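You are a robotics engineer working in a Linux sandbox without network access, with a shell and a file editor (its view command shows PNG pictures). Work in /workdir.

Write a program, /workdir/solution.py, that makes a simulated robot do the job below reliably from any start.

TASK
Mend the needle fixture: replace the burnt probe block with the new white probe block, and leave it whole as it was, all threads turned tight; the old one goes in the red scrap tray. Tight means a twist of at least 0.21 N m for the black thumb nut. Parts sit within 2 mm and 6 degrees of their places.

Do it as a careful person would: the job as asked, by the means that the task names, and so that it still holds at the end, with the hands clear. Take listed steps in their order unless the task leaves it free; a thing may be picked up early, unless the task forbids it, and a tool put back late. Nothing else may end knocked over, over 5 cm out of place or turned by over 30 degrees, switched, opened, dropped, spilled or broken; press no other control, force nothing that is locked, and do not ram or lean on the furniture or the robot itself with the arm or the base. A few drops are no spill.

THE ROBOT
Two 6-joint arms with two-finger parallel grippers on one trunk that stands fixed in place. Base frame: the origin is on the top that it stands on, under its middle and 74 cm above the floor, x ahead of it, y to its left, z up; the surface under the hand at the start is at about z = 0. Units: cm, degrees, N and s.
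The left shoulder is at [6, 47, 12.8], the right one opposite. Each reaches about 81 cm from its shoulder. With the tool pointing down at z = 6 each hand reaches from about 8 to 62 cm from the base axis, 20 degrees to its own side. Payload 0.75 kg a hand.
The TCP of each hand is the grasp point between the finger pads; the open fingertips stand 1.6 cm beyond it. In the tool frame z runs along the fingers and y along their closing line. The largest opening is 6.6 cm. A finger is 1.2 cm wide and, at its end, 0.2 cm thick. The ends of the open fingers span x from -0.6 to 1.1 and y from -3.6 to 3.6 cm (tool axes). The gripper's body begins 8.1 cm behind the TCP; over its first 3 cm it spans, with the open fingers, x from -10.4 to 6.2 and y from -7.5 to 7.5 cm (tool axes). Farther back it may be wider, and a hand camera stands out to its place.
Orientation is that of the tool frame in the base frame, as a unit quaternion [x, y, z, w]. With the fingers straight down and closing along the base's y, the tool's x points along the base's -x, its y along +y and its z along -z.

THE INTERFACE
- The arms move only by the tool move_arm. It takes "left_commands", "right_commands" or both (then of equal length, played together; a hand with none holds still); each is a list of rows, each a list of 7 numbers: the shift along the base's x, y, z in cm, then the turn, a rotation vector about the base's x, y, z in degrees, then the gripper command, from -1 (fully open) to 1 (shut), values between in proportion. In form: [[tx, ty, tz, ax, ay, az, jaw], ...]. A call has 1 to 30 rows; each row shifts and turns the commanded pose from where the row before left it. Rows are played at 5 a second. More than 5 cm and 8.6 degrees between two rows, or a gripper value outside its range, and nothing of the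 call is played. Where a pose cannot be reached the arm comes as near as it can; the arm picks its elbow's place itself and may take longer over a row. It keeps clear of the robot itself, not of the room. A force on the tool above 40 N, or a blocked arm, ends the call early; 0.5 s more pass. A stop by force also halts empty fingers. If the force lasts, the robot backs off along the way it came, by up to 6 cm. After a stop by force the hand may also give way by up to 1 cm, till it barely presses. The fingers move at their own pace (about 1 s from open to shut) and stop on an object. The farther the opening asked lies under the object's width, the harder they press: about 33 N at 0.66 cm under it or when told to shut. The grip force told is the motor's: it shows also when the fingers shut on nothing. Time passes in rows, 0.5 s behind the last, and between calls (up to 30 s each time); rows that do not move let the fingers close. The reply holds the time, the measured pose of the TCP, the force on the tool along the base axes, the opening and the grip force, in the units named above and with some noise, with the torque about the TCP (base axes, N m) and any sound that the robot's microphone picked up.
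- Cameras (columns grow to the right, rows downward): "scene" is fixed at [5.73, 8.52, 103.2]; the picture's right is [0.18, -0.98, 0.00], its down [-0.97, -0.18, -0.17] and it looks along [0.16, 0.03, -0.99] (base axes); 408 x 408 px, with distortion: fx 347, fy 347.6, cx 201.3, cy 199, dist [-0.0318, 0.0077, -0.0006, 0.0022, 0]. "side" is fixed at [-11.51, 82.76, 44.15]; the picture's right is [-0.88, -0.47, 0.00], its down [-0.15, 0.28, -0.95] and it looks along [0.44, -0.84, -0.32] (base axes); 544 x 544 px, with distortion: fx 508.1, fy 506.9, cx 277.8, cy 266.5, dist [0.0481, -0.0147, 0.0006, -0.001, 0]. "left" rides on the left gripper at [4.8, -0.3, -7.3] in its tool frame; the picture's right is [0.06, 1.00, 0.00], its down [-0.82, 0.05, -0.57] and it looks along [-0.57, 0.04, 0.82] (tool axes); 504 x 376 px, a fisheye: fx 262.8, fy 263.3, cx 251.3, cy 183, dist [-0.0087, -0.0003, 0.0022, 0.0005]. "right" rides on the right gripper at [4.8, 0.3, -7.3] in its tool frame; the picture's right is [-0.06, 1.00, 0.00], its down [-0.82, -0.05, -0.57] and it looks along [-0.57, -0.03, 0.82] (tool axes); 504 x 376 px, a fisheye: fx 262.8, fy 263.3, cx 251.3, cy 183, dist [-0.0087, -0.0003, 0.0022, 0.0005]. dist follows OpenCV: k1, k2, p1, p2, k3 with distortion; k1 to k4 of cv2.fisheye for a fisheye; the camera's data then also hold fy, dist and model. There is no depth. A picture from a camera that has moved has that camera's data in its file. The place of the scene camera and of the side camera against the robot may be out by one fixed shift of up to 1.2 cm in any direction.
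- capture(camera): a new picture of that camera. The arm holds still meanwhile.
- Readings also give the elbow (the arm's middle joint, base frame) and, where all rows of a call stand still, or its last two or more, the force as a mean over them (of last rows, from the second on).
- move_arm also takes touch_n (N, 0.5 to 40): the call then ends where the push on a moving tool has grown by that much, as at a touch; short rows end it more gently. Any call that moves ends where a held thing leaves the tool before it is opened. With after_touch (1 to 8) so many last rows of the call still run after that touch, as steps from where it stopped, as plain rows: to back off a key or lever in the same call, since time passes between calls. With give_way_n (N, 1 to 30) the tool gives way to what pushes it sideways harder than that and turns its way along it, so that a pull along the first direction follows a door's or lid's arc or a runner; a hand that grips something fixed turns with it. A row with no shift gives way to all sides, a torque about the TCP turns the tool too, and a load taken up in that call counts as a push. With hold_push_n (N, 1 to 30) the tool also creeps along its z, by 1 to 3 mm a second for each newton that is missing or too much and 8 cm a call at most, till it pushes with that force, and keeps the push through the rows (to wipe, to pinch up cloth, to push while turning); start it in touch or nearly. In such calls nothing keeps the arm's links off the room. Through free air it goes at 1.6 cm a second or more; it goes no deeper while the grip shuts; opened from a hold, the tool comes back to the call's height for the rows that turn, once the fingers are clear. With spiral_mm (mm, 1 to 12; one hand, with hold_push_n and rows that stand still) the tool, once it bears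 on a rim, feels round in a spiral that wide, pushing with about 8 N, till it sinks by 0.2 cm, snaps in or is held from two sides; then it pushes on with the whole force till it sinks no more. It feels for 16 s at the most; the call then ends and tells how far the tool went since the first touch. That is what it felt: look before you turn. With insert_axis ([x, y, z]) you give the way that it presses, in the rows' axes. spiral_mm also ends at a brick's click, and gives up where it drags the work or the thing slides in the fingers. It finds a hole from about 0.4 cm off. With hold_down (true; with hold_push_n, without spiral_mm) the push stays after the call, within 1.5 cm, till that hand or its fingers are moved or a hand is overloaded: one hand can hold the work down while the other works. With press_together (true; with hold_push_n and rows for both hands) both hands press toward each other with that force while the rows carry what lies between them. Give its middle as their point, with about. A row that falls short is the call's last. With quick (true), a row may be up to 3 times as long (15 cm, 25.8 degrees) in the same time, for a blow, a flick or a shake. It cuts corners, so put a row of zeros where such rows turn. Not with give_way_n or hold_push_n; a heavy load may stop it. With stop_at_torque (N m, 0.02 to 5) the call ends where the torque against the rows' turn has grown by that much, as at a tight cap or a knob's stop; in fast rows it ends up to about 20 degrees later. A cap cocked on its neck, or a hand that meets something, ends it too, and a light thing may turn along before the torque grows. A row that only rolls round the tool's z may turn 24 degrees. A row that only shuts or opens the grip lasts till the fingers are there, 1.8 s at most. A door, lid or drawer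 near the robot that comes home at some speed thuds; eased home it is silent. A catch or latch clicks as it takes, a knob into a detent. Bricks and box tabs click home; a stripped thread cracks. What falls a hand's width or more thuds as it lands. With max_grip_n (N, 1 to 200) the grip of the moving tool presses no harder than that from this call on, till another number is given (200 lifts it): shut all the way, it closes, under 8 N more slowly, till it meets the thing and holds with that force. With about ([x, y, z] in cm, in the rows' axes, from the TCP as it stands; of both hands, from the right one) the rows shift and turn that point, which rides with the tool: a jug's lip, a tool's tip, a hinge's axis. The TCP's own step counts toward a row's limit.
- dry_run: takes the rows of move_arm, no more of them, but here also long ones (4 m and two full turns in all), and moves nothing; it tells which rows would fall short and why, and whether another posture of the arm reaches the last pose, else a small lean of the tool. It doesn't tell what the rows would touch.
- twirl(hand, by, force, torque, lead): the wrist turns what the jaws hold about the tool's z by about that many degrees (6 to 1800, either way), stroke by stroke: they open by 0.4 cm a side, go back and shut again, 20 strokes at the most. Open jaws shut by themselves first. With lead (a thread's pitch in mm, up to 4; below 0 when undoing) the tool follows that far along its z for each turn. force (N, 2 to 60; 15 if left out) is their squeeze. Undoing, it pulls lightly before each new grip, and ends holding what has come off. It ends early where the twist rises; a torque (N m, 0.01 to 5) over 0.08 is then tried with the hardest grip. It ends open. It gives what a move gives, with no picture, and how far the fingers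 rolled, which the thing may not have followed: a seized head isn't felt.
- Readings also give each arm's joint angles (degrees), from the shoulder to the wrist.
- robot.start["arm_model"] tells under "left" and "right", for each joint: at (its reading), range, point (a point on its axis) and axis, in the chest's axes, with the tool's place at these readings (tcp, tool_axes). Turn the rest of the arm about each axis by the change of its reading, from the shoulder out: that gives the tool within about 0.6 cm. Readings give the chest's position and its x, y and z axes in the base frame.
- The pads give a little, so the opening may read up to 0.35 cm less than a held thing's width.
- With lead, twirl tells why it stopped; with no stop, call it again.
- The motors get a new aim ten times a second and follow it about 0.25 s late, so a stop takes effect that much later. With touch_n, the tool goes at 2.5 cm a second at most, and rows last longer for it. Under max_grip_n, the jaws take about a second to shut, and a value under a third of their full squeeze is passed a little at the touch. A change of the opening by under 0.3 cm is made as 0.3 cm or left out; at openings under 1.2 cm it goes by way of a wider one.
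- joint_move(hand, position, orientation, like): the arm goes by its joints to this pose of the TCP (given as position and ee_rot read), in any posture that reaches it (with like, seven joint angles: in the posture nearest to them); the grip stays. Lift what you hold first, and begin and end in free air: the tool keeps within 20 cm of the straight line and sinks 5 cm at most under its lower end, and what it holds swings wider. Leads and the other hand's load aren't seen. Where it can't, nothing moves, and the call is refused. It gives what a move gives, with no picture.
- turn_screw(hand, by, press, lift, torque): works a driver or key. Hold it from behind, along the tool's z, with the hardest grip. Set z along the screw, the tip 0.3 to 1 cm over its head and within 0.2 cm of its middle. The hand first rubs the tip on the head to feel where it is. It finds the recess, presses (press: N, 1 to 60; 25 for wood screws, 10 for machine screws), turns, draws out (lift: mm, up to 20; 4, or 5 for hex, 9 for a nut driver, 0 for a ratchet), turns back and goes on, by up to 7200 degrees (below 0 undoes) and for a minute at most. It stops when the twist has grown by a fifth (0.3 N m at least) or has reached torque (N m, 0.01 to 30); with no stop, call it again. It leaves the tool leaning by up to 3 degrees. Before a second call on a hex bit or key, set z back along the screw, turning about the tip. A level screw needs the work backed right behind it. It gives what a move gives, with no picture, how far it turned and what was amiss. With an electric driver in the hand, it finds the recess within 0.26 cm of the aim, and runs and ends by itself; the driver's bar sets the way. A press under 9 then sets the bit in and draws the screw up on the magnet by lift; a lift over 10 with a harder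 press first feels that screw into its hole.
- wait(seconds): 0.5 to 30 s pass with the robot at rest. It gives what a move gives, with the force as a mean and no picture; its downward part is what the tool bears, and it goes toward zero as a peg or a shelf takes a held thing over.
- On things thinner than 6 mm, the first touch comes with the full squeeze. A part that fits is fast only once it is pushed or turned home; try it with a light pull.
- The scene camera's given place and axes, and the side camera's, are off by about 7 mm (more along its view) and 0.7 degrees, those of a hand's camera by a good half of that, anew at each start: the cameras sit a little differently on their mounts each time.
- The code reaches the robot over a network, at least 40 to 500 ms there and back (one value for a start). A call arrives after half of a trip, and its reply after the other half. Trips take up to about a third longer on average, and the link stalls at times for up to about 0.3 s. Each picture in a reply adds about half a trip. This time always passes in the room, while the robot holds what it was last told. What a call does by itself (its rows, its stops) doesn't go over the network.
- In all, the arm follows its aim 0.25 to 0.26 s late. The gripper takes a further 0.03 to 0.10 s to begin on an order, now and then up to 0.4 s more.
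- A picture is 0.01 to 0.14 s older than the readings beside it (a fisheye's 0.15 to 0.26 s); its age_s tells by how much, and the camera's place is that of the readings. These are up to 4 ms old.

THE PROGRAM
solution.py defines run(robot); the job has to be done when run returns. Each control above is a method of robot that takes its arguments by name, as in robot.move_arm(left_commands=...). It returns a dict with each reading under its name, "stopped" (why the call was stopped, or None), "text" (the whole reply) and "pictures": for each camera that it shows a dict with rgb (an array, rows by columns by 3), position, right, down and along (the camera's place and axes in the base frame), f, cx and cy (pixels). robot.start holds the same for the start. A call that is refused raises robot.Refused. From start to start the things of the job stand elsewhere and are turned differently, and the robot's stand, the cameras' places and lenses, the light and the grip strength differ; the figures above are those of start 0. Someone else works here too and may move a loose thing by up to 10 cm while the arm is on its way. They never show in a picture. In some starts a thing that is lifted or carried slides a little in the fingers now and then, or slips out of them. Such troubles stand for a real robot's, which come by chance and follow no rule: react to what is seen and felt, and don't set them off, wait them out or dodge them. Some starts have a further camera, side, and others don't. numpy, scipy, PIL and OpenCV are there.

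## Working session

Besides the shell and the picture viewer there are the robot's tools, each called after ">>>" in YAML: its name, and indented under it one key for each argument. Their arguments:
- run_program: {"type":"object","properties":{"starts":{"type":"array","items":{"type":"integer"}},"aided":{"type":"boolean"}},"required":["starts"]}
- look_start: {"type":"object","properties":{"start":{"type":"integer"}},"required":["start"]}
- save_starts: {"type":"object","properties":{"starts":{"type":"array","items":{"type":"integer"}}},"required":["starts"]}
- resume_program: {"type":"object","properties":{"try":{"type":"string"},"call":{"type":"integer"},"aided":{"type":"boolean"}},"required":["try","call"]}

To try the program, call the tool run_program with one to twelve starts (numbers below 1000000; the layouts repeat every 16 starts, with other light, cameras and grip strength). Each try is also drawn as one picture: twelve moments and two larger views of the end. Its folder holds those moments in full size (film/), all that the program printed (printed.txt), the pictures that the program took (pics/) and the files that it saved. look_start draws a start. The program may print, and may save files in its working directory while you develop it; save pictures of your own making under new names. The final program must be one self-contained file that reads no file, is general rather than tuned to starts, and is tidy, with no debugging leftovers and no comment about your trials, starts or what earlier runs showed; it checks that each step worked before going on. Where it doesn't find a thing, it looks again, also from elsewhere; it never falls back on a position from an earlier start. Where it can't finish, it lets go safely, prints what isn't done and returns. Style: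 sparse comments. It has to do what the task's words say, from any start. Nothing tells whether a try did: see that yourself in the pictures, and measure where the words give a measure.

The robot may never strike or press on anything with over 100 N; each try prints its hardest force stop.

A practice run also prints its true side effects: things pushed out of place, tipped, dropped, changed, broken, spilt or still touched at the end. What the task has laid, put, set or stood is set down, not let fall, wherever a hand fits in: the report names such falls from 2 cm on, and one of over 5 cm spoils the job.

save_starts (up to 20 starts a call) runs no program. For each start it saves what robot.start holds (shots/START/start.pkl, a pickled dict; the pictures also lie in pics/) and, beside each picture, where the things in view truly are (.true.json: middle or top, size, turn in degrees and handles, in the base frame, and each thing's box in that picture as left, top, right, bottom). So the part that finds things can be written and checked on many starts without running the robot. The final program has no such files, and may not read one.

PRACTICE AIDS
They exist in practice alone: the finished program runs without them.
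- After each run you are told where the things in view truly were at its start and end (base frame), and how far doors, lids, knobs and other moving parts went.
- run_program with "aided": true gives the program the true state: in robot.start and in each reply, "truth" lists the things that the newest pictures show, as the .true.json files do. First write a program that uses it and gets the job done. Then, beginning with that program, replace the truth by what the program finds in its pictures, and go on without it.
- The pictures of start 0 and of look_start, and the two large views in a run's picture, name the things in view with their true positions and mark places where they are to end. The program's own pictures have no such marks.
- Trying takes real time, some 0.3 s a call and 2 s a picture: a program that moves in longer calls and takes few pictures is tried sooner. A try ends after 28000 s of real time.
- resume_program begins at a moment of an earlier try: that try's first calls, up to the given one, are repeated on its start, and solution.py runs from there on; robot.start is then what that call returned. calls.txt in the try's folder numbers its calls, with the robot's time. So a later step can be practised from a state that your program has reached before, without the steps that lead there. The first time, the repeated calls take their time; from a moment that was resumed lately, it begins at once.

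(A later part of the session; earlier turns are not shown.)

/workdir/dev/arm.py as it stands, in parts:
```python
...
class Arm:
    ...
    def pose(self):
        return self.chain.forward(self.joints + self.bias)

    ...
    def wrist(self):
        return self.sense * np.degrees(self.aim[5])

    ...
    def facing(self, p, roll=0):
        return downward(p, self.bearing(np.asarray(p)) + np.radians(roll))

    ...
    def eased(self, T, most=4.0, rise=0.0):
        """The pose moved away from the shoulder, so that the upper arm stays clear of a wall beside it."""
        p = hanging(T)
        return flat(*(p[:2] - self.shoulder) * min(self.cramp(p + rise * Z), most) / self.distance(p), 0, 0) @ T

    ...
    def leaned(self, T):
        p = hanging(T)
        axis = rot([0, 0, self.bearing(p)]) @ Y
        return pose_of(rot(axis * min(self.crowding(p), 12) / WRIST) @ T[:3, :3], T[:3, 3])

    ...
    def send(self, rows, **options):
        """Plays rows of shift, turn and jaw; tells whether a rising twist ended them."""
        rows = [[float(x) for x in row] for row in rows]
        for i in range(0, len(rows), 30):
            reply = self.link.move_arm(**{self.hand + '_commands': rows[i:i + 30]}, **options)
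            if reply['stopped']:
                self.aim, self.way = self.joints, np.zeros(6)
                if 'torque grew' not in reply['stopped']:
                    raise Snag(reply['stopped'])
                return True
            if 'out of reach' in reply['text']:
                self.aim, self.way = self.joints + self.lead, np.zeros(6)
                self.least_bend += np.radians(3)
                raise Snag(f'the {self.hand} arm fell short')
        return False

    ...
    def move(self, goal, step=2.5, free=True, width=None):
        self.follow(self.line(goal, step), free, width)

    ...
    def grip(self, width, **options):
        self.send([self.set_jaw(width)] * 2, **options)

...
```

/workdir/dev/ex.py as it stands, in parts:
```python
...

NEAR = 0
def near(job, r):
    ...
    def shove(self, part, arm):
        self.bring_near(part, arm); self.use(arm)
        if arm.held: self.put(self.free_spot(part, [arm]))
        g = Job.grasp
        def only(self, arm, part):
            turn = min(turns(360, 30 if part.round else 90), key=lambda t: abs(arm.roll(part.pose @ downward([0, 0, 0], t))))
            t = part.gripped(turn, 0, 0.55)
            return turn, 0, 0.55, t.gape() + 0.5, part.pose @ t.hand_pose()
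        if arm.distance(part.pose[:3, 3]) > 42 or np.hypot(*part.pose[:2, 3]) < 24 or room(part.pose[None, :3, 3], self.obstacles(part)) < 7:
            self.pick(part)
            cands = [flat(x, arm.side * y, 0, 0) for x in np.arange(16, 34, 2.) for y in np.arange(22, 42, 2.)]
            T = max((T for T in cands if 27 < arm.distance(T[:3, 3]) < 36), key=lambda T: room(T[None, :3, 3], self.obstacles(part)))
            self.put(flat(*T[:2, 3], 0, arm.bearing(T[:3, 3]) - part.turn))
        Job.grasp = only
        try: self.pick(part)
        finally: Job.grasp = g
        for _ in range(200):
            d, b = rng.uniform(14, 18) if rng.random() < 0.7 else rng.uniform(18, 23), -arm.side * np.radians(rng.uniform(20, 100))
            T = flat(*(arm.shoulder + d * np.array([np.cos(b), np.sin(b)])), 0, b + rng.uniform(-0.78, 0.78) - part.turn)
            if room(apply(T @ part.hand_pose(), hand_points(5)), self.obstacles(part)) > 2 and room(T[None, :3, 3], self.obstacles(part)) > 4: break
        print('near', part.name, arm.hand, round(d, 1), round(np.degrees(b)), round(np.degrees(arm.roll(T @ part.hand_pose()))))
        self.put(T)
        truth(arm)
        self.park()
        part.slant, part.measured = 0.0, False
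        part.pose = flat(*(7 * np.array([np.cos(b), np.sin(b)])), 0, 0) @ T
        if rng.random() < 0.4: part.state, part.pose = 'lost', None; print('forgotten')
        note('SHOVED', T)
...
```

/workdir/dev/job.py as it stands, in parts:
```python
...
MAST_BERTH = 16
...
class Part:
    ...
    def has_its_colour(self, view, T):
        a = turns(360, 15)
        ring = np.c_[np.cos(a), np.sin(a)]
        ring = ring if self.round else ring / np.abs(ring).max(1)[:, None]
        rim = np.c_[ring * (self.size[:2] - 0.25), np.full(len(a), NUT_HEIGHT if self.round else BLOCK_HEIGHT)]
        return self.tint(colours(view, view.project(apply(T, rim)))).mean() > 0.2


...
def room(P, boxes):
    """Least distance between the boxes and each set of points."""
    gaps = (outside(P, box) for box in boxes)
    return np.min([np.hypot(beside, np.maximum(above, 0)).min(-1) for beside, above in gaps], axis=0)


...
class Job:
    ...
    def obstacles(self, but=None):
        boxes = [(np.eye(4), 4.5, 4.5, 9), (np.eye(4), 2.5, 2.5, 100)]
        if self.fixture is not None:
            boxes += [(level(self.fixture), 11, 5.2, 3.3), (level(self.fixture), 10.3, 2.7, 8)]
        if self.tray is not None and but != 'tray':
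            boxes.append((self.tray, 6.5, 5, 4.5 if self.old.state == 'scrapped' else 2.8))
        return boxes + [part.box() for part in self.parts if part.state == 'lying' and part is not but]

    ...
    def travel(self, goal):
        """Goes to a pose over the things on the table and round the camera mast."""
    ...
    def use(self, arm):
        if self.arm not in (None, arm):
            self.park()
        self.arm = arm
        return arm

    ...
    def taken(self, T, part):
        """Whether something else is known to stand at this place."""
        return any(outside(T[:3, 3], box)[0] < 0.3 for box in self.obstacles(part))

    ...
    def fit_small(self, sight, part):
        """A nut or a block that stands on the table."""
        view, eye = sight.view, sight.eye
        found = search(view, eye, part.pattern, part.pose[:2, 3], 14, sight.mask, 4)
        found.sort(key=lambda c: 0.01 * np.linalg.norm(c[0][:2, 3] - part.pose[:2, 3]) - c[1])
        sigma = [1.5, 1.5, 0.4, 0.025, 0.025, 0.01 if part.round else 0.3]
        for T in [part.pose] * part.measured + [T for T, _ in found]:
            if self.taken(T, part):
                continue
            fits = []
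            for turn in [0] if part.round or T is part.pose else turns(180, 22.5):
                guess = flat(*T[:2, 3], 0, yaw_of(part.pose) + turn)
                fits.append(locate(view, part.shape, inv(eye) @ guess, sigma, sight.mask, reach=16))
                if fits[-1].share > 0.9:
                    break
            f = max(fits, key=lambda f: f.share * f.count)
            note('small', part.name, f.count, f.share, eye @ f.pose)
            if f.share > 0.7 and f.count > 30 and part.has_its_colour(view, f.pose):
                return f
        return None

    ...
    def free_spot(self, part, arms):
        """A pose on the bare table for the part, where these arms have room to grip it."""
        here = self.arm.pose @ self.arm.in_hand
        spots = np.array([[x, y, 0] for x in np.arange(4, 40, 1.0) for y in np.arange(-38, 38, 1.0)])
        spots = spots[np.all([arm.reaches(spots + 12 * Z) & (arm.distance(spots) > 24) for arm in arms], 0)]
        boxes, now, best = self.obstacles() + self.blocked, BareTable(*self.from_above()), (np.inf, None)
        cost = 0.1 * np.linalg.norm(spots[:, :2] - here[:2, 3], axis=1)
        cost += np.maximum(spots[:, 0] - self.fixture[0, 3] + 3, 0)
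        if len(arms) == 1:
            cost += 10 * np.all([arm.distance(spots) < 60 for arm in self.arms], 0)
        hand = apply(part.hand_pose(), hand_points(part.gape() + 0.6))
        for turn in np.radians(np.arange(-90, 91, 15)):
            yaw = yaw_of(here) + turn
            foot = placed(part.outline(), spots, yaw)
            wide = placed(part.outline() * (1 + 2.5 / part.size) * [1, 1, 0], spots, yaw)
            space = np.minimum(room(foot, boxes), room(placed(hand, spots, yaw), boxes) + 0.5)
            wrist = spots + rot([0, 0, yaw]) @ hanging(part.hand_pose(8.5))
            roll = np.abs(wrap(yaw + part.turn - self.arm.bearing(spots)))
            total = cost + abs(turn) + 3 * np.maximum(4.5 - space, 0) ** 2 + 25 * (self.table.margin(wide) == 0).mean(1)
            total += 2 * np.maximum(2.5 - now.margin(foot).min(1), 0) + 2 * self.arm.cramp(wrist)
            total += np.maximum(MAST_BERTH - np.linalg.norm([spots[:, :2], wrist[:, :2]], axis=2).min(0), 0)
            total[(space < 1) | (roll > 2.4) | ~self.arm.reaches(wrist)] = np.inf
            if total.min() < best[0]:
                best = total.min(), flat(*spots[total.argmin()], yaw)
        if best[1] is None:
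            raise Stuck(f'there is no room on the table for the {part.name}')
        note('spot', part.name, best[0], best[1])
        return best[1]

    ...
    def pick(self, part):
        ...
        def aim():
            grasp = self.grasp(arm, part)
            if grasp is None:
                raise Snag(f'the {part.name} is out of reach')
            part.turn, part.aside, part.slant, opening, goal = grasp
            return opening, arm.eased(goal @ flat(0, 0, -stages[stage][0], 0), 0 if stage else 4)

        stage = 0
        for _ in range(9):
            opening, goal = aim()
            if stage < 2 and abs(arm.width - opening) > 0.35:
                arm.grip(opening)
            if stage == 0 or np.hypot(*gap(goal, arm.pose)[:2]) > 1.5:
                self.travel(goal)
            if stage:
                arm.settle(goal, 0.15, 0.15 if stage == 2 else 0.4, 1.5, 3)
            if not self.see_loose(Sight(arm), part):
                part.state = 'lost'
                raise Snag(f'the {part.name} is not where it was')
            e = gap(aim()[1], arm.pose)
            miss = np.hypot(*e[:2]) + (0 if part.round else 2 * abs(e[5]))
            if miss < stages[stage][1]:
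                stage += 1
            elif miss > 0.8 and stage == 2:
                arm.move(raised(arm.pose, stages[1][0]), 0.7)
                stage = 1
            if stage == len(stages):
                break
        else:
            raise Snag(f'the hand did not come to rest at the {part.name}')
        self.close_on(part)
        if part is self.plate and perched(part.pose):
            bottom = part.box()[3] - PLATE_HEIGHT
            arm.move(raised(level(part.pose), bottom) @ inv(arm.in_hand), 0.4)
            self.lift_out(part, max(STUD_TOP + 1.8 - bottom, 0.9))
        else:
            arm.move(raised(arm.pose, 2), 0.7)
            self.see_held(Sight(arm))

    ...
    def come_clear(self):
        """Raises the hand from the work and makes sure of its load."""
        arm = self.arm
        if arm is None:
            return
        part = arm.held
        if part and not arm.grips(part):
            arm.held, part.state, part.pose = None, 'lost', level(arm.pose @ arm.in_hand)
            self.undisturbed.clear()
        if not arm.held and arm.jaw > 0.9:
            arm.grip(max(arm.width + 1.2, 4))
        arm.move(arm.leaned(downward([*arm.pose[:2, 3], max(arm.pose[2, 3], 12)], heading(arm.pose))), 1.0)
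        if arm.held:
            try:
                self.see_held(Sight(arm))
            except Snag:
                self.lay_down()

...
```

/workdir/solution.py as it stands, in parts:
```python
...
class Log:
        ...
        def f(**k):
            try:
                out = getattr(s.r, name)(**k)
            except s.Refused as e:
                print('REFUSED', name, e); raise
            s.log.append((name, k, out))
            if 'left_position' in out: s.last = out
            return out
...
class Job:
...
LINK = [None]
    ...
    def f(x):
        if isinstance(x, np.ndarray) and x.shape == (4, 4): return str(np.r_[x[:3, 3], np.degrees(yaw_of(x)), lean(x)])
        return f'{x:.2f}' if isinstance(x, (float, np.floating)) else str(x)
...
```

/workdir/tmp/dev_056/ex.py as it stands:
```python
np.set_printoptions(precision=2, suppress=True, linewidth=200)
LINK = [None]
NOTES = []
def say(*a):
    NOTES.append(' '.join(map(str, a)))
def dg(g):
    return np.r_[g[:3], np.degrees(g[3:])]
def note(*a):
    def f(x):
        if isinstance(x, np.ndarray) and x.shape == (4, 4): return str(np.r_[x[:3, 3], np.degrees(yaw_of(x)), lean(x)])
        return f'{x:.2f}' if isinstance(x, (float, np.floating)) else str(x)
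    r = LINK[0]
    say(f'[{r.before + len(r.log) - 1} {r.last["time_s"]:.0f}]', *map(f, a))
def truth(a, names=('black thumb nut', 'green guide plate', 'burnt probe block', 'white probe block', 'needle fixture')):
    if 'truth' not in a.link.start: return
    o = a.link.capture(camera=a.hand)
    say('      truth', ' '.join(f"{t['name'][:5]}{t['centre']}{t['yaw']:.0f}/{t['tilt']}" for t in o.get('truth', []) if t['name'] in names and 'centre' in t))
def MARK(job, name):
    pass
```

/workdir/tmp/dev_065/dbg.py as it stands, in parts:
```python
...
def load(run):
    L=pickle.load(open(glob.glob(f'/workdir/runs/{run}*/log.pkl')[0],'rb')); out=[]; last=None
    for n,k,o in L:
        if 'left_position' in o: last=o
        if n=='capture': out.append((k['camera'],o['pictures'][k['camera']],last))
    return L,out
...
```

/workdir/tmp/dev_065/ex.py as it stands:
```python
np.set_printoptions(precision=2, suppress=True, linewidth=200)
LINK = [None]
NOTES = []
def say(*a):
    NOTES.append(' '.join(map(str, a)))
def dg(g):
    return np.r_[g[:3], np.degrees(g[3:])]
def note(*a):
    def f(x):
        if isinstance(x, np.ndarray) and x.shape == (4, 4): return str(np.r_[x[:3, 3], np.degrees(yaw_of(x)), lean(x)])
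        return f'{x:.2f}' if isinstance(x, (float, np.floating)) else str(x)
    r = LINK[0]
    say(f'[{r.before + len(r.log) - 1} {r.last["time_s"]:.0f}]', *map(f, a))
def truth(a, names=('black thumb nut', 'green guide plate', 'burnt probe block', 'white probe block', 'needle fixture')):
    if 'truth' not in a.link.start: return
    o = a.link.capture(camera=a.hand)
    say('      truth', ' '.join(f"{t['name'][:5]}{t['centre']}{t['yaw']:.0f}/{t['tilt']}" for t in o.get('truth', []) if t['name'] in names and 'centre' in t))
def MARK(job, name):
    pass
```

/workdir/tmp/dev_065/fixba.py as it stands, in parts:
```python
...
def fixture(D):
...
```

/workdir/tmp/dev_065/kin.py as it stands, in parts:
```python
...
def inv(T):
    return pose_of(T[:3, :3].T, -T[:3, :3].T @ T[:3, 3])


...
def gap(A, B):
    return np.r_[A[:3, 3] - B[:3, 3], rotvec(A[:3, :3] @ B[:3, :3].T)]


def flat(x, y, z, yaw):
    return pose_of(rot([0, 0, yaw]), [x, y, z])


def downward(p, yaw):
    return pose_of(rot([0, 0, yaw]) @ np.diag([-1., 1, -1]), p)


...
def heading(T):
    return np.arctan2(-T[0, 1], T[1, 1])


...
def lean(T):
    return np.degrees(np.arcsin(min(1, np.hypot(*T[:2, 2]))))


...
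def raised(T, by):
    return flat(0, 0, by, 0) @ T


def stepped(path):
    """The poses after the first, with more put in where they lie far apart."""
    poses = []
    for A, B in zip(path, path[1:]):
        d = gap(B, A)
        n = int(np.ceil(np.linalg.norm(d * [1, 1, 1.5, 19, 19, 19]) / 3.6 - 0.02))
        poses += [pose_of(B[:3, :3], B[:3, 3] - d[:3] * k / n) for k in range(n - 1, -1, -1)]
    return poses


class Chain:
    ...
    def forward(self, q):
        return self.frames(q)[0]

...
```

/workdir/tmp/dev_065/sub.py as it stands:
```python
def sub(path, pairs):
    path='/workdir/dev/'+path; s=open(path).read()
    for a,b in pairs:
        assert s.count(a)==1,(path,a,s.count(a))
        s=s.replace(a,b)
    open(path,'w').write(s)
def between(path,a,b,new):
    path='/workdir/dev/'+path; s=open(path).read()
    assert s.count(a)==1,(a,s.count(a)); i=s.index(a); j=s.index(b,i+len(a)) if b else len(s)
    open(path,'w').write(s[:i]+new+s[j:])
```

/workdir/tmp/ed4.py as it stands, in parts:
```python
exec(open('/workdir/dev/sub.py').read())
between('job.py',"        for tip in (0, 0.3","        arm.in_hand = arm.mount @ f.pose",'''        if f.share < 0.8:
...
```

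```bash
cd /workdir && tail -n 60 runs/068_start10/notes.txt | grep -v truth | cut -c1-160; echo; tail -n 50 runs/068_start12/notes.txt | grep -v truth| cut -c1-160; python3 - <<'E'
import pickle
L=pickle.load(open('/workdir/runs/068_start12/log.pkl','rb'))
for i,(n,k,o) in enumerate(L):
    if n=='move_arm' and 'out of reach' in o['text']:
        print(i,len(k.get('right_commands',[])),[l[60:] for l in o['text'].split('\n') if 'reach' in l],o['right_position'],o['right_joint angles'], o['right_width'])
E
grep -n -B14 -A6 "come down" runs/068_start3/notes.txt | cut -c1-200
```

```text
[396 584] followed left 4 38 38 [ 0.02 -0.06  0.07  0.09  0.1   0.12]
[397 584] small thumb nut 40 0.59 [29.4   1.51  0.05  0.    0.07]
[398 589] followed left 17 38 38 [-0.04 -0.03  0.2   0.15 -0.24 -0.12]
[399 589] small thumb nut 28 0.41 [29.23  0.64  0.08  0.    0.11]
[401 597] followed left 34 38 38 [ 0.02  0.03 -0.17  0.32  0.22 -0.11]
[403 603] followed left 24 38 22 [ 0.02 -0.03  0.32 -0.09 -0.31 -0.18]
[405 608] followed left 20 22 31 [ 0.05  0.01 -0.1   0.26 -0.14  0.26]
[406 608] small thumb nut 68 1.00 [20.26 11.52 -0.29  0.    0.53]
[407 610] followed left 7 31 38 [-0.25  0.11 -0.14  0.27  0.02 -0.06]
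[408 610] small thumb nut 38 0.56 [29.61  2.71  0.01  0.    0.07]
[408 610] SNAG the thumb nut is not where it was
[410 612] followed left 2 38 38 [ 0.12 -0.07 -0.12 -0.04 -0.07  0.16]
[411 613] followed left 4 38 38 [ 0.16 -0.03 -0.18 -0.07  0.07  0.29]
[412 613] small thumb nut 36 0.53 [29.5   1.58  0.01  0.    0.09]
[413 617] followed left 16 38 38 [-0.02 -0.24  0.3  -0.26  0.06 -0.11]
[414 617] small thumb nut 40 0.59 [29.31  0.    0.02  0.    0.14]
[416 626] followed left 33 38 38 [-0.01  0.07 -0.12 -0.15  0.13 -0.1 ]
[418 631] followed left 24 38 22 [-0.1   0.09  0.16  0.02 -0.32 -0.18]
[420 636] followed left 20 22 31 [-0.25  0.13 -0.27  0.18 -0.05  0.26]
[421 636] small thumb nut 65 0.96 [20.22 11.43 -0.32  0.    0.52]
[422 638] followed left 7 31 38 [ 0.15  0.08 -0.19  0.23  0.17 -0.58]
[423 638] small thumb nut 34 0.50 [29.38  1.52  0.08  0.    0.13]
[423 638] SNAG the thumb nut is not where it was
[425 640] followed left 2 38 38 [ 0.05 -0.01  0.01  0.23  0.17  0.41]
[426 642] followed left 4 38 38 [ 0.09 -0.17  0.23 -0.35 -0.16 -0.03]
[427 642] small thumb nut 42 0.74 [29.51  1.99 -0.02  0.    0.05]
[428 644] followed left 7 38 51 [-0.02  0.13 -0.77  0.46  0.37 -0.16]
[429 644] SNAG the thumb nut is not where it was
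[431 645] followed left 2 50 51 [ 0.06  0.03 -0.22  0.52  0.06 -0.  ]
[432 647] followed left 4 50 51 [ 0.02 -0.27  0.27 -0.43 -0.14  0.04]
[434 651] followed left 17 51 51 [-0.07 -0.04  0.03 -0.04 -0.11  0.2 ]
[435 651] small thumb nut 35 0.51 [33.62 -1.09  0.09  0.    0.07]
[435 651] small thumb nut 35 0.51 [37.89 -1.27 -0.09  0.    0.02]
[437 659] followed left 33 51 51 [-0.01  0.04  0.13 -0.14  0.22  0.28]
[438 659] small thumb nut 25 0.37 [33.2  -1.46  0.04  0.    0.04]
[439 665] followed left 23 50 22 [-0.09  0.03  0.85  0.03 -1.81 -0.42]
[441 670] followed left 20 22 31 [ 0.08  0.16 -0.6   1.16  0.26  0.59]
[442 670] small thumb nut 68 1.00 [20.25 11.45 -0.28  0.    0.48]
[443 672] followed left 7 31 38 [ 0.03  0.07 -0.45  0.47 -0.1  -0.49]
[444 672] small thumb nut 37 0.54 [29.32  1.09  0.14  0.    0.13]
[444 672] SNAG the thumb nut is not where it was
[446 674] followed left 2 38 38 [ 0.02 -0.13  0.25 -0.41 -0.25  0.41]
[447 675] followed left 4 38 38 [-0.02  0.08 -0.15  0.4   0.17 -0.08]
[448 675] small thumb nut 37 0.54 [29.54  1.67 -0.02  0.    0.15]
[449 679] followed left 17 38 38 [-0.05  0.13 -0.    0.2  -0.09 -0.06]
[450 679] small thumb nut 36 0.53 [29.28  0.75  0.06  0.    0.12]
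[452 688] followed left 33 38 38 [-0.07  0.05 -0.16  0.22  0.57 -0.28]
[454 693] followed left 24 38 22 [-0.04  0.24  0.36 -0.12 -0.77 -0.18]
[456 698] followed left 20 22 31 [-0.26  0.15 -0.3   0.35 -0.21  0.42]
[457 698] small thumb nut 68 1.00 [20.27 11.46 -0.27  0.    0.51]
[458 701] followed left 7 31 38 [-0.25  0.07 -0.45  0.44  0.32 -0.32]
[459 701] small thumb nut 37 0.54 [29.46  1.05 -0.01  0.    0.13]
[459 701] SNAG the thumb nut is not where it was
[461 702] followed left 2 38 38 [ 0.06 -0.1   0.04 -0.09  0.09  0.67]
[462 706] followed left 14 38 22 [ 0.3   0.13  0.75 -0.27 -1.21 -0.3 ]

[43 78] followed right 4 32 29 [-0.02 -0.07  0.25 -0.16 -0.19 -0.17]
[44 78] small white block 82 1.00 [ 31.82 -37.97   0.12  18.84   0.25]
[45 80] followed right 5 29 28 [-0.02  0.01  0.08 -0.22 -0.21  0.08]
[46 80] small white block 77 0.94 [ 31.84 -37.99   0.01  19.13   0.1 ]
[48 84] followed right 3 27 28 [-0.    0.02 -0.02  0.01  0.11  0.11]
[49 84] held 45 0.98 [-0.06  0.    0.04  0.    0.    0.03]
[50 87] followed right 8 27 15 [ 0.05 -0.09  0.4  -0.33 -0.05 -0.07]
[51 87] held 46 1.00 [-0.07  0.    0.02  0.    0.    0.05]
[51 87] red 0.00
[52 88] followed right 2 14 15 [ 0.04 -0.01  0.15 -0.11 -0.06 -0.03]
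[53 90] followed right 3 14 15 [-0.09 -0.05  0.1  -0.12 -0.06 -0.03]
[53 90] sink 0 0.40 [-0.09 -0.05  0.5  -0.12 -0.06 -0.03] [ 0.9 -0.2  1.9]
[54 92] followed right 3 14 15 [-0.02 -0.07  0.31 -0.12 -0.06 -0.02]
[54 92] sink 0 -0.25 [-0.02 -0.07  0.06 -0.12 -0.06 -0.02] [ 2.5 -0.4 16.6]
[56 94] followed right 3 14 14 [ 0.04  0.    0.17  0.4  -0.36  0.12]
[56 94] lift [ 0.04  0.    0.97  0.4  -0.36  0.12] [-0.6  0.4 -3.4]
[57 96] followed right 2 14 14 [-0.   -0.02  0.06  0.37 -0.36  0.  ]
[57 96] lift [-0.   -0.02  1.66  0.37 -0.36  0.  ] [-1.2 -0.4 -3.3]
[58 97] followed right 2 14 14 [-0.03 -0.02 -0.03 -0.11  0.01 -0.09]
[58 97] lift [-0.03 -0.02  2.37 -0.11  0.01 -0.09] [-0.7 -1.  -3.9]
[59 98] followed right 2 14 14 [ 0.1   0.04  0.01 -0.07  0.01  0.01]
[59 98] lift [ 0.1   0.04  3.21 -0.07  0.01  0.01] [-0.4  1.2 -3.2]
[60 100] followed right 2 14 14 [ 0.07  0.01 -0.04 -0.23 -0.1  -0.18]
[60 100] lift [ 0.07  0.01  3.96 -0.23 -0.1  -0.18] [-0.5  0.  -3. ]
[61 100] small white block 82 1.00 [ 18.42 -40.35   0.06  -2.61   0.1 ]
[63 103] followed right 7 14 22 [ 0.38  0.16 -0.02  0.17 -0.11  0.17]
[63 103] SHOVED [ 18.48 -40.36   0.    -2.32   0.  ]
[65 105] followed right 5 22 18 [ 0.12  0.03  0.16  0.45 -0.1  -0.07]
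[66 105] small white block 82 1.00 [ 18.39 -40.5    0.11  -2.2    0.03]
[68 110] followed right 9 18 19 [-0.26 -0.03 -0.21 -0.24  0.41  0.32]
[69 110] small white block 108 0.93 [ 18.4  -40.34   0.08  -2.34   0.58]
[70 112] followed right 4 18 16 [-0.21 -0.05  0.17 -0.31  0.06 -0.26]
[71 113] followed right 2 15 16 [-0.13 -0.08 -0.02 -0.07  0.2  -0.2 ]
[72 115] followed right 2 15 16 [-0.06  0.   -0.    0.17  0.08  0.21]
[73 115] small white block 82 1.00 [ 18.43 -40.39   0.11  -2.62   0.21]
[74 117] SNAG the right arm fell short
[76 118] SNAG the right arm fell short
[78 119] SNAG the right arm fell short
[80 121] SNAG the right arm fell short
[82 122] SNAG the right arm fell short
[84 123] SNAG the right arm fell short
[89 128] followed right 5 14 15 [-0.01  0.2   0.37  0.23 -1.08  0.27]
[90 130] followed right 5 14 22 [ 0.28 -0.18 -0.26  0.07  0.45  0.29]
74 6 ["ow 4 (row 4: the arm would meet the robot's body; short by 2.4 cm and 2.0 degrees)"] [18.57, -40.57, 7.59] [14.6, -9.3, 0.0, 138.7, 8.9, 82.6, 10.5] 4.69
76 6 ["ow 1 (row 1: the arm would meet the robot's body; short by 0.6 cm and 2.0 degrees)"] [18.55, -40.52, 8.03] [15.3, -11.6, 0.0, 139.0, 8.6, 82.5, 11.7] 4.69
78 6 ["ow 1 (row 1: the arm would meet the robot's body; short by 0.9 cm and 4.0 degrees)"] [18.52, -40.54, 8.03] [15.3, -11.6, 0.0, 139.1, 8.5, 82.5, 11.7] 4.69
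80 6 ["ow 1 (row 1: the arm would meet the robot's body; short by 0.9 cm and 4.0 degrees)"] [18.5, -40.54, 8.02] [15.3, -11.7, 0.0, 139.1, 8.5, 82.5, 11.7] 4.69
82 6 ["ow 1 (row 1: the arm would meet the robot's body; short by 0.9 cm and 4.0 degrees)"] [18.48, -40.55, 8.01] [15.3, -11.7, 0.0, 139.1, 8.5, 82.5, 11.7] 4.69
84 6 ["ow 1 (row 1: the arm would meet the robot's body; short by 1.0 cm and 4.0 degrees)"] [18.46, -40.55, 8.01] [15.3, -11.7, 0.0, 139.2, 8.5, 82.5, 11.7] 4.69
86 6 ["ow 1 (row 1: the arm would meet the robot's body; short by 0.8 cm and 3.0 degrees)"] [18.43, -40.56, 8.02] [15.3, -11.7, 0.0, 139.2, 8.5, 82.6, 11.8] 4.69
87 6 ["ow 1 (row 1: the arm would meet the robot's body; short by 0.9 cm and 4.0 degrees)"] [18.42, -40.56, 8.03] [15.4, -11.8, 0.0, 139.2, 8.5, 82.6, 11.8] 4.69
88 6 ["ow 1 (row 1: the arm would meet the robot's body; short by 0.9 cm and 4.0 degrees)"] [18.42, -40.56, 8.03] [15.4, -11.8, 0.0, 139.2, 8.5, 82.6, 11.8] 4.69
494-[366 539] followed left 2 46 45 [ 0.03 -0.05  0.08 -0.09  0.07  0.06]
495-[366 539] lift [ 0.03 -0.05  3.48 -0.09  0.07  0.06] [ 0.   0.2 -2.8]
496-[367 539] learn [-0.    0.01 -0.04 -0.1  -0.01 -0.  ]
497-[367 539] see 179 1.00 [ 29.88   8.38   0.04 -96.08   0.09] [0.02 0.01 0.02]
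498-[367 539] seated 202 0.91 [ 0.07 -0.05 -0.03 -0.15 -0.1  -0.03]
499-MARK 8 call 367
500-[367 539] ===== tighten a nut
501-[369 544] followed left 13 46 33 [ 0.11 -0.08  0.31 -0.41 -0.26 -0.02]
502-[370 544] small thumb nut 63 0.93 [25.86 29.25 -0.08 95.02  0.31]
503-[371 546] followed left 6 33 28 [-0.07  0.14  0.27  0.02 -0.28  0.16]
504-[372 548] followed left 2 28 28 [-0.01  0.2  -0.06  0.21  0.18  0.06]
505-[373 549] followed left 2 28 28 [ 0.02  0.04 -0.05  0.06  0.12  0.07]
506-[374 549] small thumb nut 66 0.97 [25.88 29.17  0.02 95.02  0.12]
507-[375 550] followed left 2 29 27 [ 0.35 -0.5   0.33 -1.3  -1.    0.  ]
508:[375 550] SNAG the hand has come down on something
509-      truth needl[30.1, 7.6, 3.5]-97/0 white[29.7, 7.6, 3.9]-97/0 green[29.6, 7.5, 4.3]-97/0 black[26.3, 28.5, 0.8]-82/0 black[25.9, -13.5, 0.8]-111/0 burnt[3.1, -13.3, 2.5]-3/0
510-[377 553] followed left 10 28 28 [ 0.01 -0.01  0.3   0.1  -0.1   0.05]
511-[378 555] followed left 5 29 27 [ 0.01 -0.03  0.19 -0.17 -0.19  0.06]
512-[379 555] small thumb nut 68 1.00 [25.92 29.2  -0.11 95.02  0.05]
513-[380 558] followed left 8 28 27 [-0.26  0.24 -0.29  0.37  0.47  0.2 ]
514-[381 559] followed left 2 27 27 [-0.08 -0.11  0.13 -0.38 -0.31 -0.14]
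```

```bash
cd /workdir && python3 - <<'E'
import pickle, numpy as np
for run,name in (('068_start9','fixture leaflet'),('068_start11','needle fixture')):
    L=pickle.load(open(f'/workdir/runs/{run}/log.pkl','rb'))
    prev=None; pi=0
    for i,(n,k,o) in enumerate(L):
        for t in o.get('truth',[]) or []:
            if t['name']==name and 'centre' in t:
                c=np.array(t['centre'])
                if prev is not None and np.abs(c-prev).max()>0.15: print(run,pi,i,prev,c,o.get('time_s'))
                prev=c; pi=i
E
grep -n "=====\|SNAG\|SHOVED" runs/068_start9/notes.txt runs/068_start11/notes.txt | cut -c1-150
```

```text
068_start9 432 433 [51.7  8.4 13.3] [51.9  8.3 13.3] 647.0
068_start11 562 563 [33.4 22.7  3.5] [33.2 22.8  3.5] 982.8
068_start11 598 599 [32.9 22.9  3.5] [32.7 22.9  3.5] 1059.2
runs/068_start9/notes.txt:1:[0 0] ===== find the fixture and the tray
runs/068_start9/notes.txt:21:[12 30] ===== find the white block
runs/068_start9/notes.txt:85:[66 96] SHOVED [ 19.19 -40.19   0.    22.85   0.  ]
runs/068_start9/notes.txt:87:[69 99] SNAG the white block is not where it was
runs/068_start9/notes.txt:127:[101 142] ===== undo a nut
runs/068_start9/notes.txt:226:[181 289] ===== undo a nut
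runs/068_start9/notes.txt:313:[249 410] ===== lift the plate off
runs/068_start9/notes.txt:357:[278 449] ===== scrap the burnt block
runs/068_start9/notes.txt:433:[332 522] ===== fit the white block
runs/068_start9/notes.txt:494:[371 569] ===== put the plate back
runs/068_start9/notes.txt:548:[410 615] ===== tighten a nut
runs/068_start9/notes.txt:603:[456 676] SHOVED [  6.37  29.55   0.   -87.88   0.  ]
runs/068_start9/notes.txt:606:[459 682] SNAG the thumb nut is not where it was
runs/068_start9/notes.txt:735:[567 847] ===== tighten a nut
runs/068_start11/notes.txt:1:[0 0] ===== find the fixture and the tray
runs/068_start11/notes.txt:21:[12 34] ===== find the white block
runs/068_start11/notes.txt:89:[69 119] SHOVED [ 16.39 -35.99   0.     3.52   0.  ]
runs/068_start11/notes.txt:122:[96 158] ===== undo a nut
runs/068_start11/notes.txt:212:[168 308] ===== undo a nut
runs/068_start11/notes.txt:308:[245 462] ===== lift the plate off
runs/068_start11/notes.txt:354:[276 511] ===== scrap the burnt block
runs/068_start11/notes.txt:396:[303 553] ===== fit the white block
runs/068_start11/notes.txt:445:[333 599] ===== put the plate back
runs/068_start11/notes.txt:528:[387 689] ===== tighten a nut
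runs/068_start11/notes.txt:556:[409 724] SHOVED [ 14.89  36.     0.   -33.14   0.  ]
runs/068_start11/notes.txt:693:[526 923] ===== tighten a nut
```

```bash
cd /workdir && sed -n 548,580p runs/068_start9/notes.txt | cut -c1-150;  sed -n 693,800p runs/068_start11/notes.txt | grep -v "learn\|truth"| cut -c1-150 | tail -75
```

```text
[410 615] ===== tighten a nut
[412 620] followed left 13 38 28 [-0.12 -0.16  0.54 -0.67 -0.16 -0.18]
[413 620] small thumb nut 67 0.99 [  5.02  19.11  -0.02 131.66   0.06]
[414 623] followed left 8 28 28 [ 0.13  0.26 -0.2   0.65 -0.07 -0.14]
[415 624] followed left 2 28 28 [-0.06 -0.07  0.27 -0.48  0.04  0.01]
[416 624] small thumb nut 66 0.97 [  4.96  19.13   0.1  131.66   0.78]
[417 626] followed left 2 28 28 [-0.05  0.02 -0.05 -0.    0.12  0.12]
[418 626] small thumb nut 62 0.91 [  4.96  19.12   0.06 131.66   0.61]
[420 629] followed left 3 28 28 [-0.06 -0.04 -0.09 -0.22 -0.15 -0.2 ]
[421 629] held 47 0.87 [-0.1   0.   -0.11  0.   -0.    0.  ]
[422 634] followed left 20 28 27 [-0.13  0.1  -0.13 -0.08  0.17  0.13]
[423 634] held 46 0.85 [-0.1   0.01 -0.11  0.   -0.    0.  ]
[423 634] red 0.00
[424 635] followed left 2 28 27 [-0.17  0.11  0.19  0.    0.26  0.21]
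[425 637] followed left 3 27 27 [-0.07  0.17  0.05  0.04  0.24  0.25]
[425 637] sink 0 0.44 [-0.07  0.17  0.48  0.04  0.24  0.25] [1.1 1.2 1.9]
[426 638] followed left 3 28 27 [-0.1   0.16  0.2   0.18  0.11  0.29]
[426 638] sink 0 -0.25 [-0.1   0.16 -0.05  0.18  0.11  0.29] [-1.1  2.2 14.7]
[428 641] followed left 3 27 27 [-0.15 -0.   -0.02 -0.05  0.02 -0.28]
[428 641] lift [-0.15 -0.    0.84 -0.05  0.02 -0.28] [ 0.3  0.4 -3.1]
[429 642] followed left 3 27 27 [ 0.02  0.1   0.02 -0.02 -0.21  0.  ]
[429 642] lift [ 0.02  0.1   1.75 -0.02 -0.21  0.  ] [-0.5  0.1 -3.6]
[430 644] followed left 2 28 27 [-0.    0.09  0.19 -0.08 -0.2   0.04]
[430 644] lift [-0.    0.09  2.79 -0.08 -0.2   0.04] [ 0.6  0.4 -2.6]
[431 644] small thumb nut 68 1.00 [ 31.86  38.19   0.04 -18.83   0.82]
[433 647] followed left 6 28 33 [ 0.06  0.19 -0.6   0.25  0.38  0.13]
[434 647] small thumb nut 66 0.97 [ 31.84  38.23   0.04 -18.83   0.41]
[435 649] followed left 5 33 29 [-0.21  0.13  0.08  0.   -0.2   0.2 ]
[436 650] followed left 2 29 29 [-0.08 -0.01 -0.11  0.06  0.16  0.2 ]
[437 650] small thumb nut 65 0.96 [ 31.85  38.17   0.03 -18.83   0.13]
[438 652] followed left 2 29 28 [ 0.13 -0.14  0.08  0.15 -0.08  0.02]
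[439 653] followed left 2 28 28 [ 0.12 -0.1  -0.13  0.14  0.03 -0.07]
[440 654] followed left 2 28 28 [ 0.11 -0.01 -0.11 -0.15  0.06 -0.22]
[540 946] followed left 2 40 39 [ 0.15  0.1  -0.13 -0.09  0.14  0.42]
[541 948] followed left 2 40 39 [-0.14  0.06 -0.26  0.21  0.35  0.1 ]
[542 949] followed left 2 40 39 [-0.06 -0.2   0.16  0.02  0.07  0.08]
[543 949] held 54 0.96 [-0.08 -0.    0.03  0.   -0.   -0.  ]
[543 949] see 135 0.98 [  32.56   23.1    -0.   -117.62    0.15] [0.02 0.02 0.03]
[543 949] line up 0.25 1.91 [-0.09 -0.23  0.16  0.02  0.07 -0.  ]
[544 951] followed left 2 40 39 [ 0.07 -0.24  0.15 -0.43 -0.18  0.1 ]
[545 953] followed left 2 40 39 [ 0.08 -0.22  0.15 -0.34 -0.25  0.01]
[546 954] followed left 2 40 39 [ 0.02 -0.1   0.08 -0.27 -0.16  0.1 ]
[547 954] held 53 0.95 [-0.08 -0.    0.03  0.   -0.01 -0.  ]
[547 954] see 137 0.96 [  32.54   23.12   -0.02 -117.48    0.16] [0.02 0.02 0.03]
[547 954] line up 0.12 1.84 [ 0.02 -0.1   0.09 -0.28 -0.15 -0.  ]
[548 956] followed left 2 40 39 [-0.07  0.07 -0.07  0.11  0.01 -0.09]
[549 958] followed left 2 40 39 [-0.05  0.09 -0.04 -0.06 -0.02 -0.09]
[550 959] followed left 2 40 39 [ 0.    0.11 -0.1   0.2  -0.06 -0.08]
[551 959] held 53 0.95 [-0.07 -0.    0.02  0.   -0.01 -0.  ]
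[551 959] see 140 0.98 [  32.56   23.11   -0.03 -117.61    0.16] [0.02 0.01 0.03]
[551 959] line up 0.11 1.66 [-0.    0.1  -0.09  0.23 -0.07  0.  ]
[552 961] followed left 2 40 39 [-0.03  0.04 -0.18  0.49  0.31 -0.01]
[553 961] held 54 0.96 [-0.07 -0.    0.01  0.   -0.01 -0.  ]
[553 961] see 136 0.96 [  32.53   23.12   -0.03 -117.55    0.15] [0.02 0.02 0.03]
[553 961] line up 0.05 1.59 [-0.01  0.03 -0.16  0.47  0.31  0.  ]
[554 964] followed left 3 40 39 [0.02 0.05 0.15 0.03 0.05 0.04]
[554 964] sink 0 0.84 [0.02 0.05 0.99 0.03 0.05 0.04] [ 0.2 -0.3  0.7]
[555 965] followed left 3 40 39 [ 0.02  0.02  0.37 -0.03 -0.05 -0.11]
[555 965] sink 0 0.35 [ 0.02  0.02  0.72 -0.03 -0.05 -0.11] [ 0.7  0.5 12.1]
[557 970] turned False [-0.2  2.1 10.1] 0.03 2.89 -158.16
[558 972] followed left 2 40 39 [ 0.2   0.03  0.03  0.53 -0.23 -0.06]
[560 975] see 163 0.96 [  32.59   23.11   -0.01 -118.11    0.14] [0.02 0.02 0.03]
[560 975] seated 63 0.93 [-0.04  0.02  0.61  0.   -0.    0.  ]
[561 977] followed left 2 40 39 [-0.08 -0.07  0.01 -0.24  0.04 -0.09]
[562 978] centre [-0.16 -0.1  -0.07 -0.17  0.13 -0.09] [0.13 1.   0.28 0.15 0.09 0.15]
[563 983] turned False [-1.5  1.8  4.3] 0.00 2.83 -157.66
[565 985] followed left 2 40 39 [-0.03 -0.01  0.02  0.12 -0.6  -0.24]
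[567 989] see 161 0.96 [  32.43   23.14    0.02 -118.93    0.13] [0.02 0.02 0.03]
[567 989] seated 62 0.91 [-0.03  0.03  0.52  0.   -0.01  0.  ]
[568 991] followed left 2 40 39 [-0.06  0.01  0.06 -0.12  0.39  0.06]
[569 992] centre [-0.03 -0.08  0.02 -0.25  0.21 -0.02] [0.17 0.99 0.3  0.23 0.12 0.2 ]
[570 996] turned False [-0.6 -0.3  1.4] 0.02 2.86 -157.75
[572 999] followed left 2 39 38 [-0.01  0.05 -0.01  0.37 -0.07 -0.4 ]
[574 1002] see 159 0.96 [  32.32   23.2     0.   -119.47    0.12] [0.02 0.02 0.03]
[574 1002] seated 63 0.93 [-0.04  0.03  0.36  0.   -0.    0.  ]
[575 1005] followed left 2 40 38 [-0.11  0.03 -0.05 -0.13  0.12  0.41]
[576 1006] centre [-0.15  0.03 -0.1  -0.14  0.12 -0.07] [0.17 1.01 0.27 0.24 0.09 0.16]
[577 1010] turned False [-1.1  1.3  6.4] -0.02 2.91 -157.91
[579 1012] followed left 2 39 38 [ 0.08  0.01 -0.25  0.41  0.03  0.08]
[581 1016] see 159 0.98 [  32.24   23.22   -0.   -120.45    0.13] [0.02 0.02 0.03]
[581 1016] seated 59 0.87 [-0.03  0.04  0.33  0.   -0.    0.  ]
[582 1018] followed left 2 39 38 [-0.01 -0.04  0.12 -0.24  0.2   0.06]
[583 1019] centre [-0.04 -0.07  0.11 -0.2   0.03  0.07] [0.18 1.04 0.27 0.24 0.1  0.18]
[584 1024] turned False [-1.   0.8  2. ] 0.04 2.81 -158.12
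[586 1026] followed left 2 39 38 [ 0.03  0.06 -0.04  0.27 -0.04  0.32]
[588 1030] see 159 0.97 [  32.18   23.22    0.   -120.84    0.13] [0.02 0.02 0.03]
[588 1030] seated 57 0.84 [-0.03  0.04  0.19 -0.   -0.    0.  ]
[589 1032] followed left 2 39 38 [ 0.01 -0.04  0.18 -0.27 -0.06 -0.09]
[590 1033] centre [-0.   -0.04  0.17 -0.27 -0.06 -0.09] [0.18 1.06 0.27 0.24 0.09 0.22]
[592 1043] turned False [ 0.4 -2.5  3.2] 0.02 2.83 -158.00
[594 1046] followed left 2 39 38 [-0.05 -0.08  0.06  0.18 -0.38 -0.19]
[596 1049] see 156 0.97 [  32.12   23.26   -0.01 -120.72    0.13] [0.02 0.02 0.03]
[596 1049] seated 55 0.81 [-0.04  0.03  0.06  0.   -0.    0.  ]
[597 1051] followed left 2 39 38 [-0.05  0.11  0.04 -0.44  0.07  0.41]
[598 1052] centre [-0.1   0.16 -0.1  -0.21  0.18  0.41] [0.22 1.09 0.23 0.24 0.07 0.24]
[599 1059] turned True [ 0.6 -0.4  1.9] -0.14 2.89 -92.04
[600 1061] turned False [-1.5 -0.1  1.9] 0.20 2.89 -94.45
[601 1062] turned False [-1.3  0.3  0.5] 0.28 2.89 -99.66
[602 1064] turned False [-2.   1.7  1.5] 0.36 2.89 -104.29
[603 1065] turned False [-1.   1.4  0.5] 0.27 2.86 -109.67
[604 1066] turned False [-0.2  1.6 -1.5] 0.31 2.81 -114.66
[605 1068] turned False [ 0.7 -0.5  0.3] 0.43 2.81 -119.10
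[607 1070] followed left 2 39 38 [ 0.03 -0.15  0.18 -0.66  0.59 -0.13]
[609 1074] see 152 0.95 [  31.88   23.31    0.01 -121.52    0.13] [0.02 0.02 0.03]
[609 1074] seated 62 0.91 [-0.03  0.03 -0.04 -0.   -0.   -0.  ]
MARK 10 call 609
[610 1076] followed left 3 39 38 [-0.06 -0.14  0.05  0.4   1.77  0.04]
[611 1081] followed left 17 39 22 [ 0.21 -0.06  0.51  1.5  -1.38  0.43]
```

```bash
cd /workdir && grep -n "def pick" -A45 dev/job.py | grep -n "" | sed -n 1,48p | cut -d: -f2- | cut -c1-140; python3 - <<'E'
exec(open('/workdir/dev/sub.py').read())
sub('job.py',[
('''            if stage == 0 or np.hypot(*gap(goal, arm.pose)[:2]) > 1.5:
''','''            if stage == 0 or np.hypot(*(inv(goal) @ arm.pose)[:2, 3]) > 1.5:
'''),
('''                arm.move(raised(arm.pose, stages[1][0]), 0.7)
''','''                arm.move(backed(arm.pose, stages[1][0]), 0.7)
'''),
('''arm.eased(goal @ flat(0, 0, -stages[stage][0], 0), 0 if stage else 4)''','''arm.eased(backed(goal, stages[stage][0]), 0 if stage else 4)'''),
('''            arm.move(raised(arm.pose, 2), 0.7)
''','''            arm.move(backed(arm.pose, 2 + 8 * part.slant), 0.7)
'''),
('''        arm.move(arm.leaned(downward([*arm.pose[:2, 3], max(arm.pose[2, 3], 12)], heading(arm.pose))), 1.0)
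''','''        T = (backed if lean(arm.pose) > 10 else raised)(arm.pose, max(12 - arm.pose[2, 3], 0))
        arm.move(arm.leaned(downward(T[:3, 3], heading(T))), 1.0)
'''),
('''            if f.share > 0.7 and f.count > 30 and part.has_its_colour(view, f.pose):
''','''            if f.share > 0.7 and f.count > 30 and part.has_its_colour(view, f.pose) and not self.taken(eye @ f.pose, part):
'''),
('''        cost += np.maximum(spots[:, 0] - self.fixture[0, 3] + 3, 0)
''',''''''),
('''            total += np.maximum(MAST_BERTH - np.linalg.norm([spots[:, :2], wrist[:, :2]], axis=2).min(0), 0)
''','''            both = np.array([spots, wrist])[..., :2]
            total += np.maximum(MAST_BERTH - np.linalg.norm(both, axis=2).min(0), 0)
            total += np.maximum(both[..., 0].max(0) - self.fixture[0, 3] + 3, 0)
'''),
])
sub('kin.py',[('''def stepped(path):''','''def backed(T, by):
    return T @ flat(0, 0, -by, 0)


def stepped(path):''')])
sub('arm.py',[('''                self.least_bend += np.radians(3)
''','''                self.least_bend += np.radians(3) * (self.aim[2] < np.pi / 2)
''')])
E
./mk.sh && cat >> solution.py <<'E'

def run(robot):
    import re
    r = LINK[0] = Log(robot)
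    job = Job(r)
    arm = job.use(job.arms[1])
    arm.grip(6.6)
    job.travel(arm.facing([26, -27, 15]))
    for bdeg in (30, 5, 75):
        b = np.radians(bdeg)
        for z in (3.3, 8, 12, 15, 18):
            res = []
            for skew in (-160, -120, -90, -45, 0, 45, 90, 120, 160):
                ds = np.arange(26, 11.9, -0.5)
                poses = [downward([*(arm.shoulder + d * np.array([np.cos(b), np.sin(b)])), z], b + np.radians(skew)) for d in ds]
                prev, rows = arm.chain.forward(arm.aim), []
                for T in poses:
                    g = gap(T, prev); prev = T
                    if not rows: g[5] = heading(T) - heading(arm.pose) + 2 * np.pi * round((b + np.radians(skew) - heading(T)) / 2 / np.pi)
                    rows.append([*map(float, g[:3]), *map(float, np.degrees(g[3:])), arm.jaw])
                o = robot.dry_run(right_commands=rows)
                m = re.findall(r'row[s]? (\d+)', o['text'])
                res.append(float(ds[min(map(int, m)) - 1]) if m and 'short' in o['text'] else 0)
            print(bdeg, z, res)
E
```

```text
546:    def pick(self, part):
547-        arm = self.arm
548-        stages = [(12.5 - part.hold, 2.5), (part.size[2] + 2.3 - part.hold, 0.35), (0, 0.25)]
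549-
550-        def aim():
551-            grasp = self.grasp(arm, part)
552-            if grasp is None:
553-                raise Snag(f'the {part.name} is out of reach')
554-            part.turn, part.aside, part.slant, opening, goal = grasp
555-            return opening, arm.eased(goal @ flat(0, 0, -stages[stage][0], 0), 0 if stage else 4)
556-
557-        stage = 0
558-        for _ in range(9):
559-            opening, goal = aim()
560-            if stage < 2 and abs(arm.width - opening) > 0.35:
561-                arm.grip(opening)
562-            if stage == 0 or np.hypot(*gap(goal, arm.pose)[:2]) > 1.5:
563-                self.travel(goal)
564-            if stage:
565-                arm.settle(goal, 0.15, 0.15 if stage == 2 else 0.4, 1.5, 3)
566-            if not self.see_loose(Sight(arm), part):
567-                part.state = 'lost'
568-                raise Snag(f'the {part.name} is not where it was')
569-            e = gap(aim()[1], arm.pose)
570-            miss = np.hypot(*e[:2]) + (0 if part.round else 2 * abs(e[5]))
571-            if miss < stages[stage][1]:
572-                stage += 1
573-            elif miss > 0.8 and stage == 2:
574-                arm.move(raised(arm.pose, stages[1][0]), 0.7)
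575-                stage = 1
576-            if stage == len(stages):
577-                break
578-        else:
579-            raise Snag(f'the hand did not come to rest at the {part.name}')
580-        self.close_on(part)
581-        if part is self.plate and perched(part.pose):
582-            bottom = part.box()[3] - PLATE_HEIGHT
583-            arm.move(raised(level(part.pose), bottom) @ inv(arm.in_hand), 0.4)
584-            self.lift_out(part, max(STUD_TOP + 1.8 - bottom, 0.9))
585-        else:
586-            arm.move(raised(arm.pose, 2), 0.7)
587-            self.see_held(Sight(arm))
588-
589-    def bring_near(self, part, arm):
590-        """Has the other hand pass a part over by way of the table, where it is too far off for this one."""
591-        if part.state == 'lost':
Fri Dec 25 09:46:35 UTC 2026
```

>>> run_program:
  starts: [10]
  aided: true

```text
start 10: the program ran to its end; ended at 11 s after 137 calls; force stops 0; side effects: none; picture: runs/069_start10/film.png
truly, at the start (base frame, cm): needle fixture middle [35.7, 10.3, 3.5], turned -92.0 degrees; blue probe block middle [35.6, 15.3, 3.9], turned -92.0 degrees; white probe block middle [11.8, -27.7, 2.1], turned -170.0 degrees; yellow probe block middle [35.2, 5.3, 3.9], turned -92.0 degrees; green guide plate middle [35.4, 10.3, 4.3], turned -92.0 degrees; black thumb nut middle [35.8, 19.1, 6.4], turned -92.0 degrees; black thumb nut middle [35.0, 1.5, 6.4], turned -92.0 degrees; burnt probe block middle [35.4, 10.3, 3.9], turned -92.0 degrees; red scrap tray top [26.7, -16.2, 0.4], turned -9.0 degrees; fixture leaflet middle [55.0, 4.6, 13.3], turned -85.0 degrees; red scrap tray middle [26.7, -16.2, 1.4], turned -9.0 degrees
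truly, at the end (base frame, cm): needle fixture middle [35.7, 10.3, 3.5], turned -92.0 degrees; blue probe block middle [35.6, 15.3, 3.9], turned -92.0 degrees; white probe block middle [11.8, -27.7, 2.1], turned -170.0 degrees; yellow probe block middle [35.2, 5.3, 3.9], turned -92.0 degrees; green guide plate middle [35.4, 10.3, 4.3], turned -92.0 degrees; black thumb nut middle [35.8, 19.1, 6.4], turned -92.0 degrees; black thumb nut middle [35.0, 1.5, 6.4], turned -92.0 degrees; burnt probe block middle [35.4, 10.3, 3.9], turned -92.0 degrees; red scrap tray top [26.7, -16.2, 0.4], turned -9.0 degrees; red scrap tray middle [26.7, -16.2, 1.4], turned -9.0 degrees; fixture leaflet middle [55.0, 4.6, 13.3], turned -85.0 degrees
30 3.3 [14.5, 17.5, 17.0, 16.5, 12.5, 16.5, 17.0, 17.5, 14.0]
30 8 [12.5, 15.0, 15.0, 14.5, 0, 14.5, 15.0, 14.5, 12.0]
30 12 [0, 0, 0, 0, 0, 0, 0, 0, 0]
30 15 [0, 0, 0, 0, 0, 0, 0, 0, 0]
30 18 [0, 0, 0, 0, 0, 0, 0, 0, 0]
5 3.3 [14.0, 17.0, 16.5, 16.5, 13.0, 16.5, 16.5, 16.5, 14.5]
5 8 [12.5, 14.5, 14.5, 14.0, 12.0, 14.0, 14.5, 14.0, 12.5]
5 12 [0, 0, 0, 0, 0, 0, 0, 0, 0]
5 15 [0, 0, 0, 0, 0, 0, 0, 0, 0]
5 18 [0, 0, 0, 0, 0, 0, 0, 0, 0]
75 3.3 [14.0, 16.0, 16.0, 16.0, 12.5, 16.0, 16.0, 16.0, 14.0]
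75 8 [12.0, 14.0, 14.0, 13.5, 0, 13.5, 14.0, 13.5, 12.0]
75 12 [0, 0, 0, 0, 0, 0, 0, 0, 0]
75 15 [0, 0, 0, 0, 0, 0, 0, 0, 0]
75 18 [0, 0, 0, 0, 0, 0, 0, 0, 0]
```

```bash
cd /workdir && python3 - <<'E'
exec(open('/workdir/dev/sub.py').read())
sub('job.py',[
('''            if f.share > 0.7 and f.count > 30 and part.has_its_colour(view, f.pose) and not self.taken(eye @ f.pose, part):
''','''            clear = f.share > 0.7 and f.count > 30 and part.has_its_colour(view, f.pose)
            if clear and not self.taken(eye @ f.pose, part):
''')])
sub('ex.py',[('''for x in np.arange(16, 34, 2.)''','''for x in np.arange(16, 27, 2.)'''),
('''or room(part.pose[None, :3, 3], self.obstacles(part)) < 7:''','''or room(part.pose[None, :3, 3], self.obstacles(part)) < 14 or part.pose[0, 3] > 28:''')])
E
./mk.sh && sed -i 's/^NEAR = 0/NEAR = 1/' solution.py
```

```text
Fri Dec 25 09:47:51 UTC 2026
```

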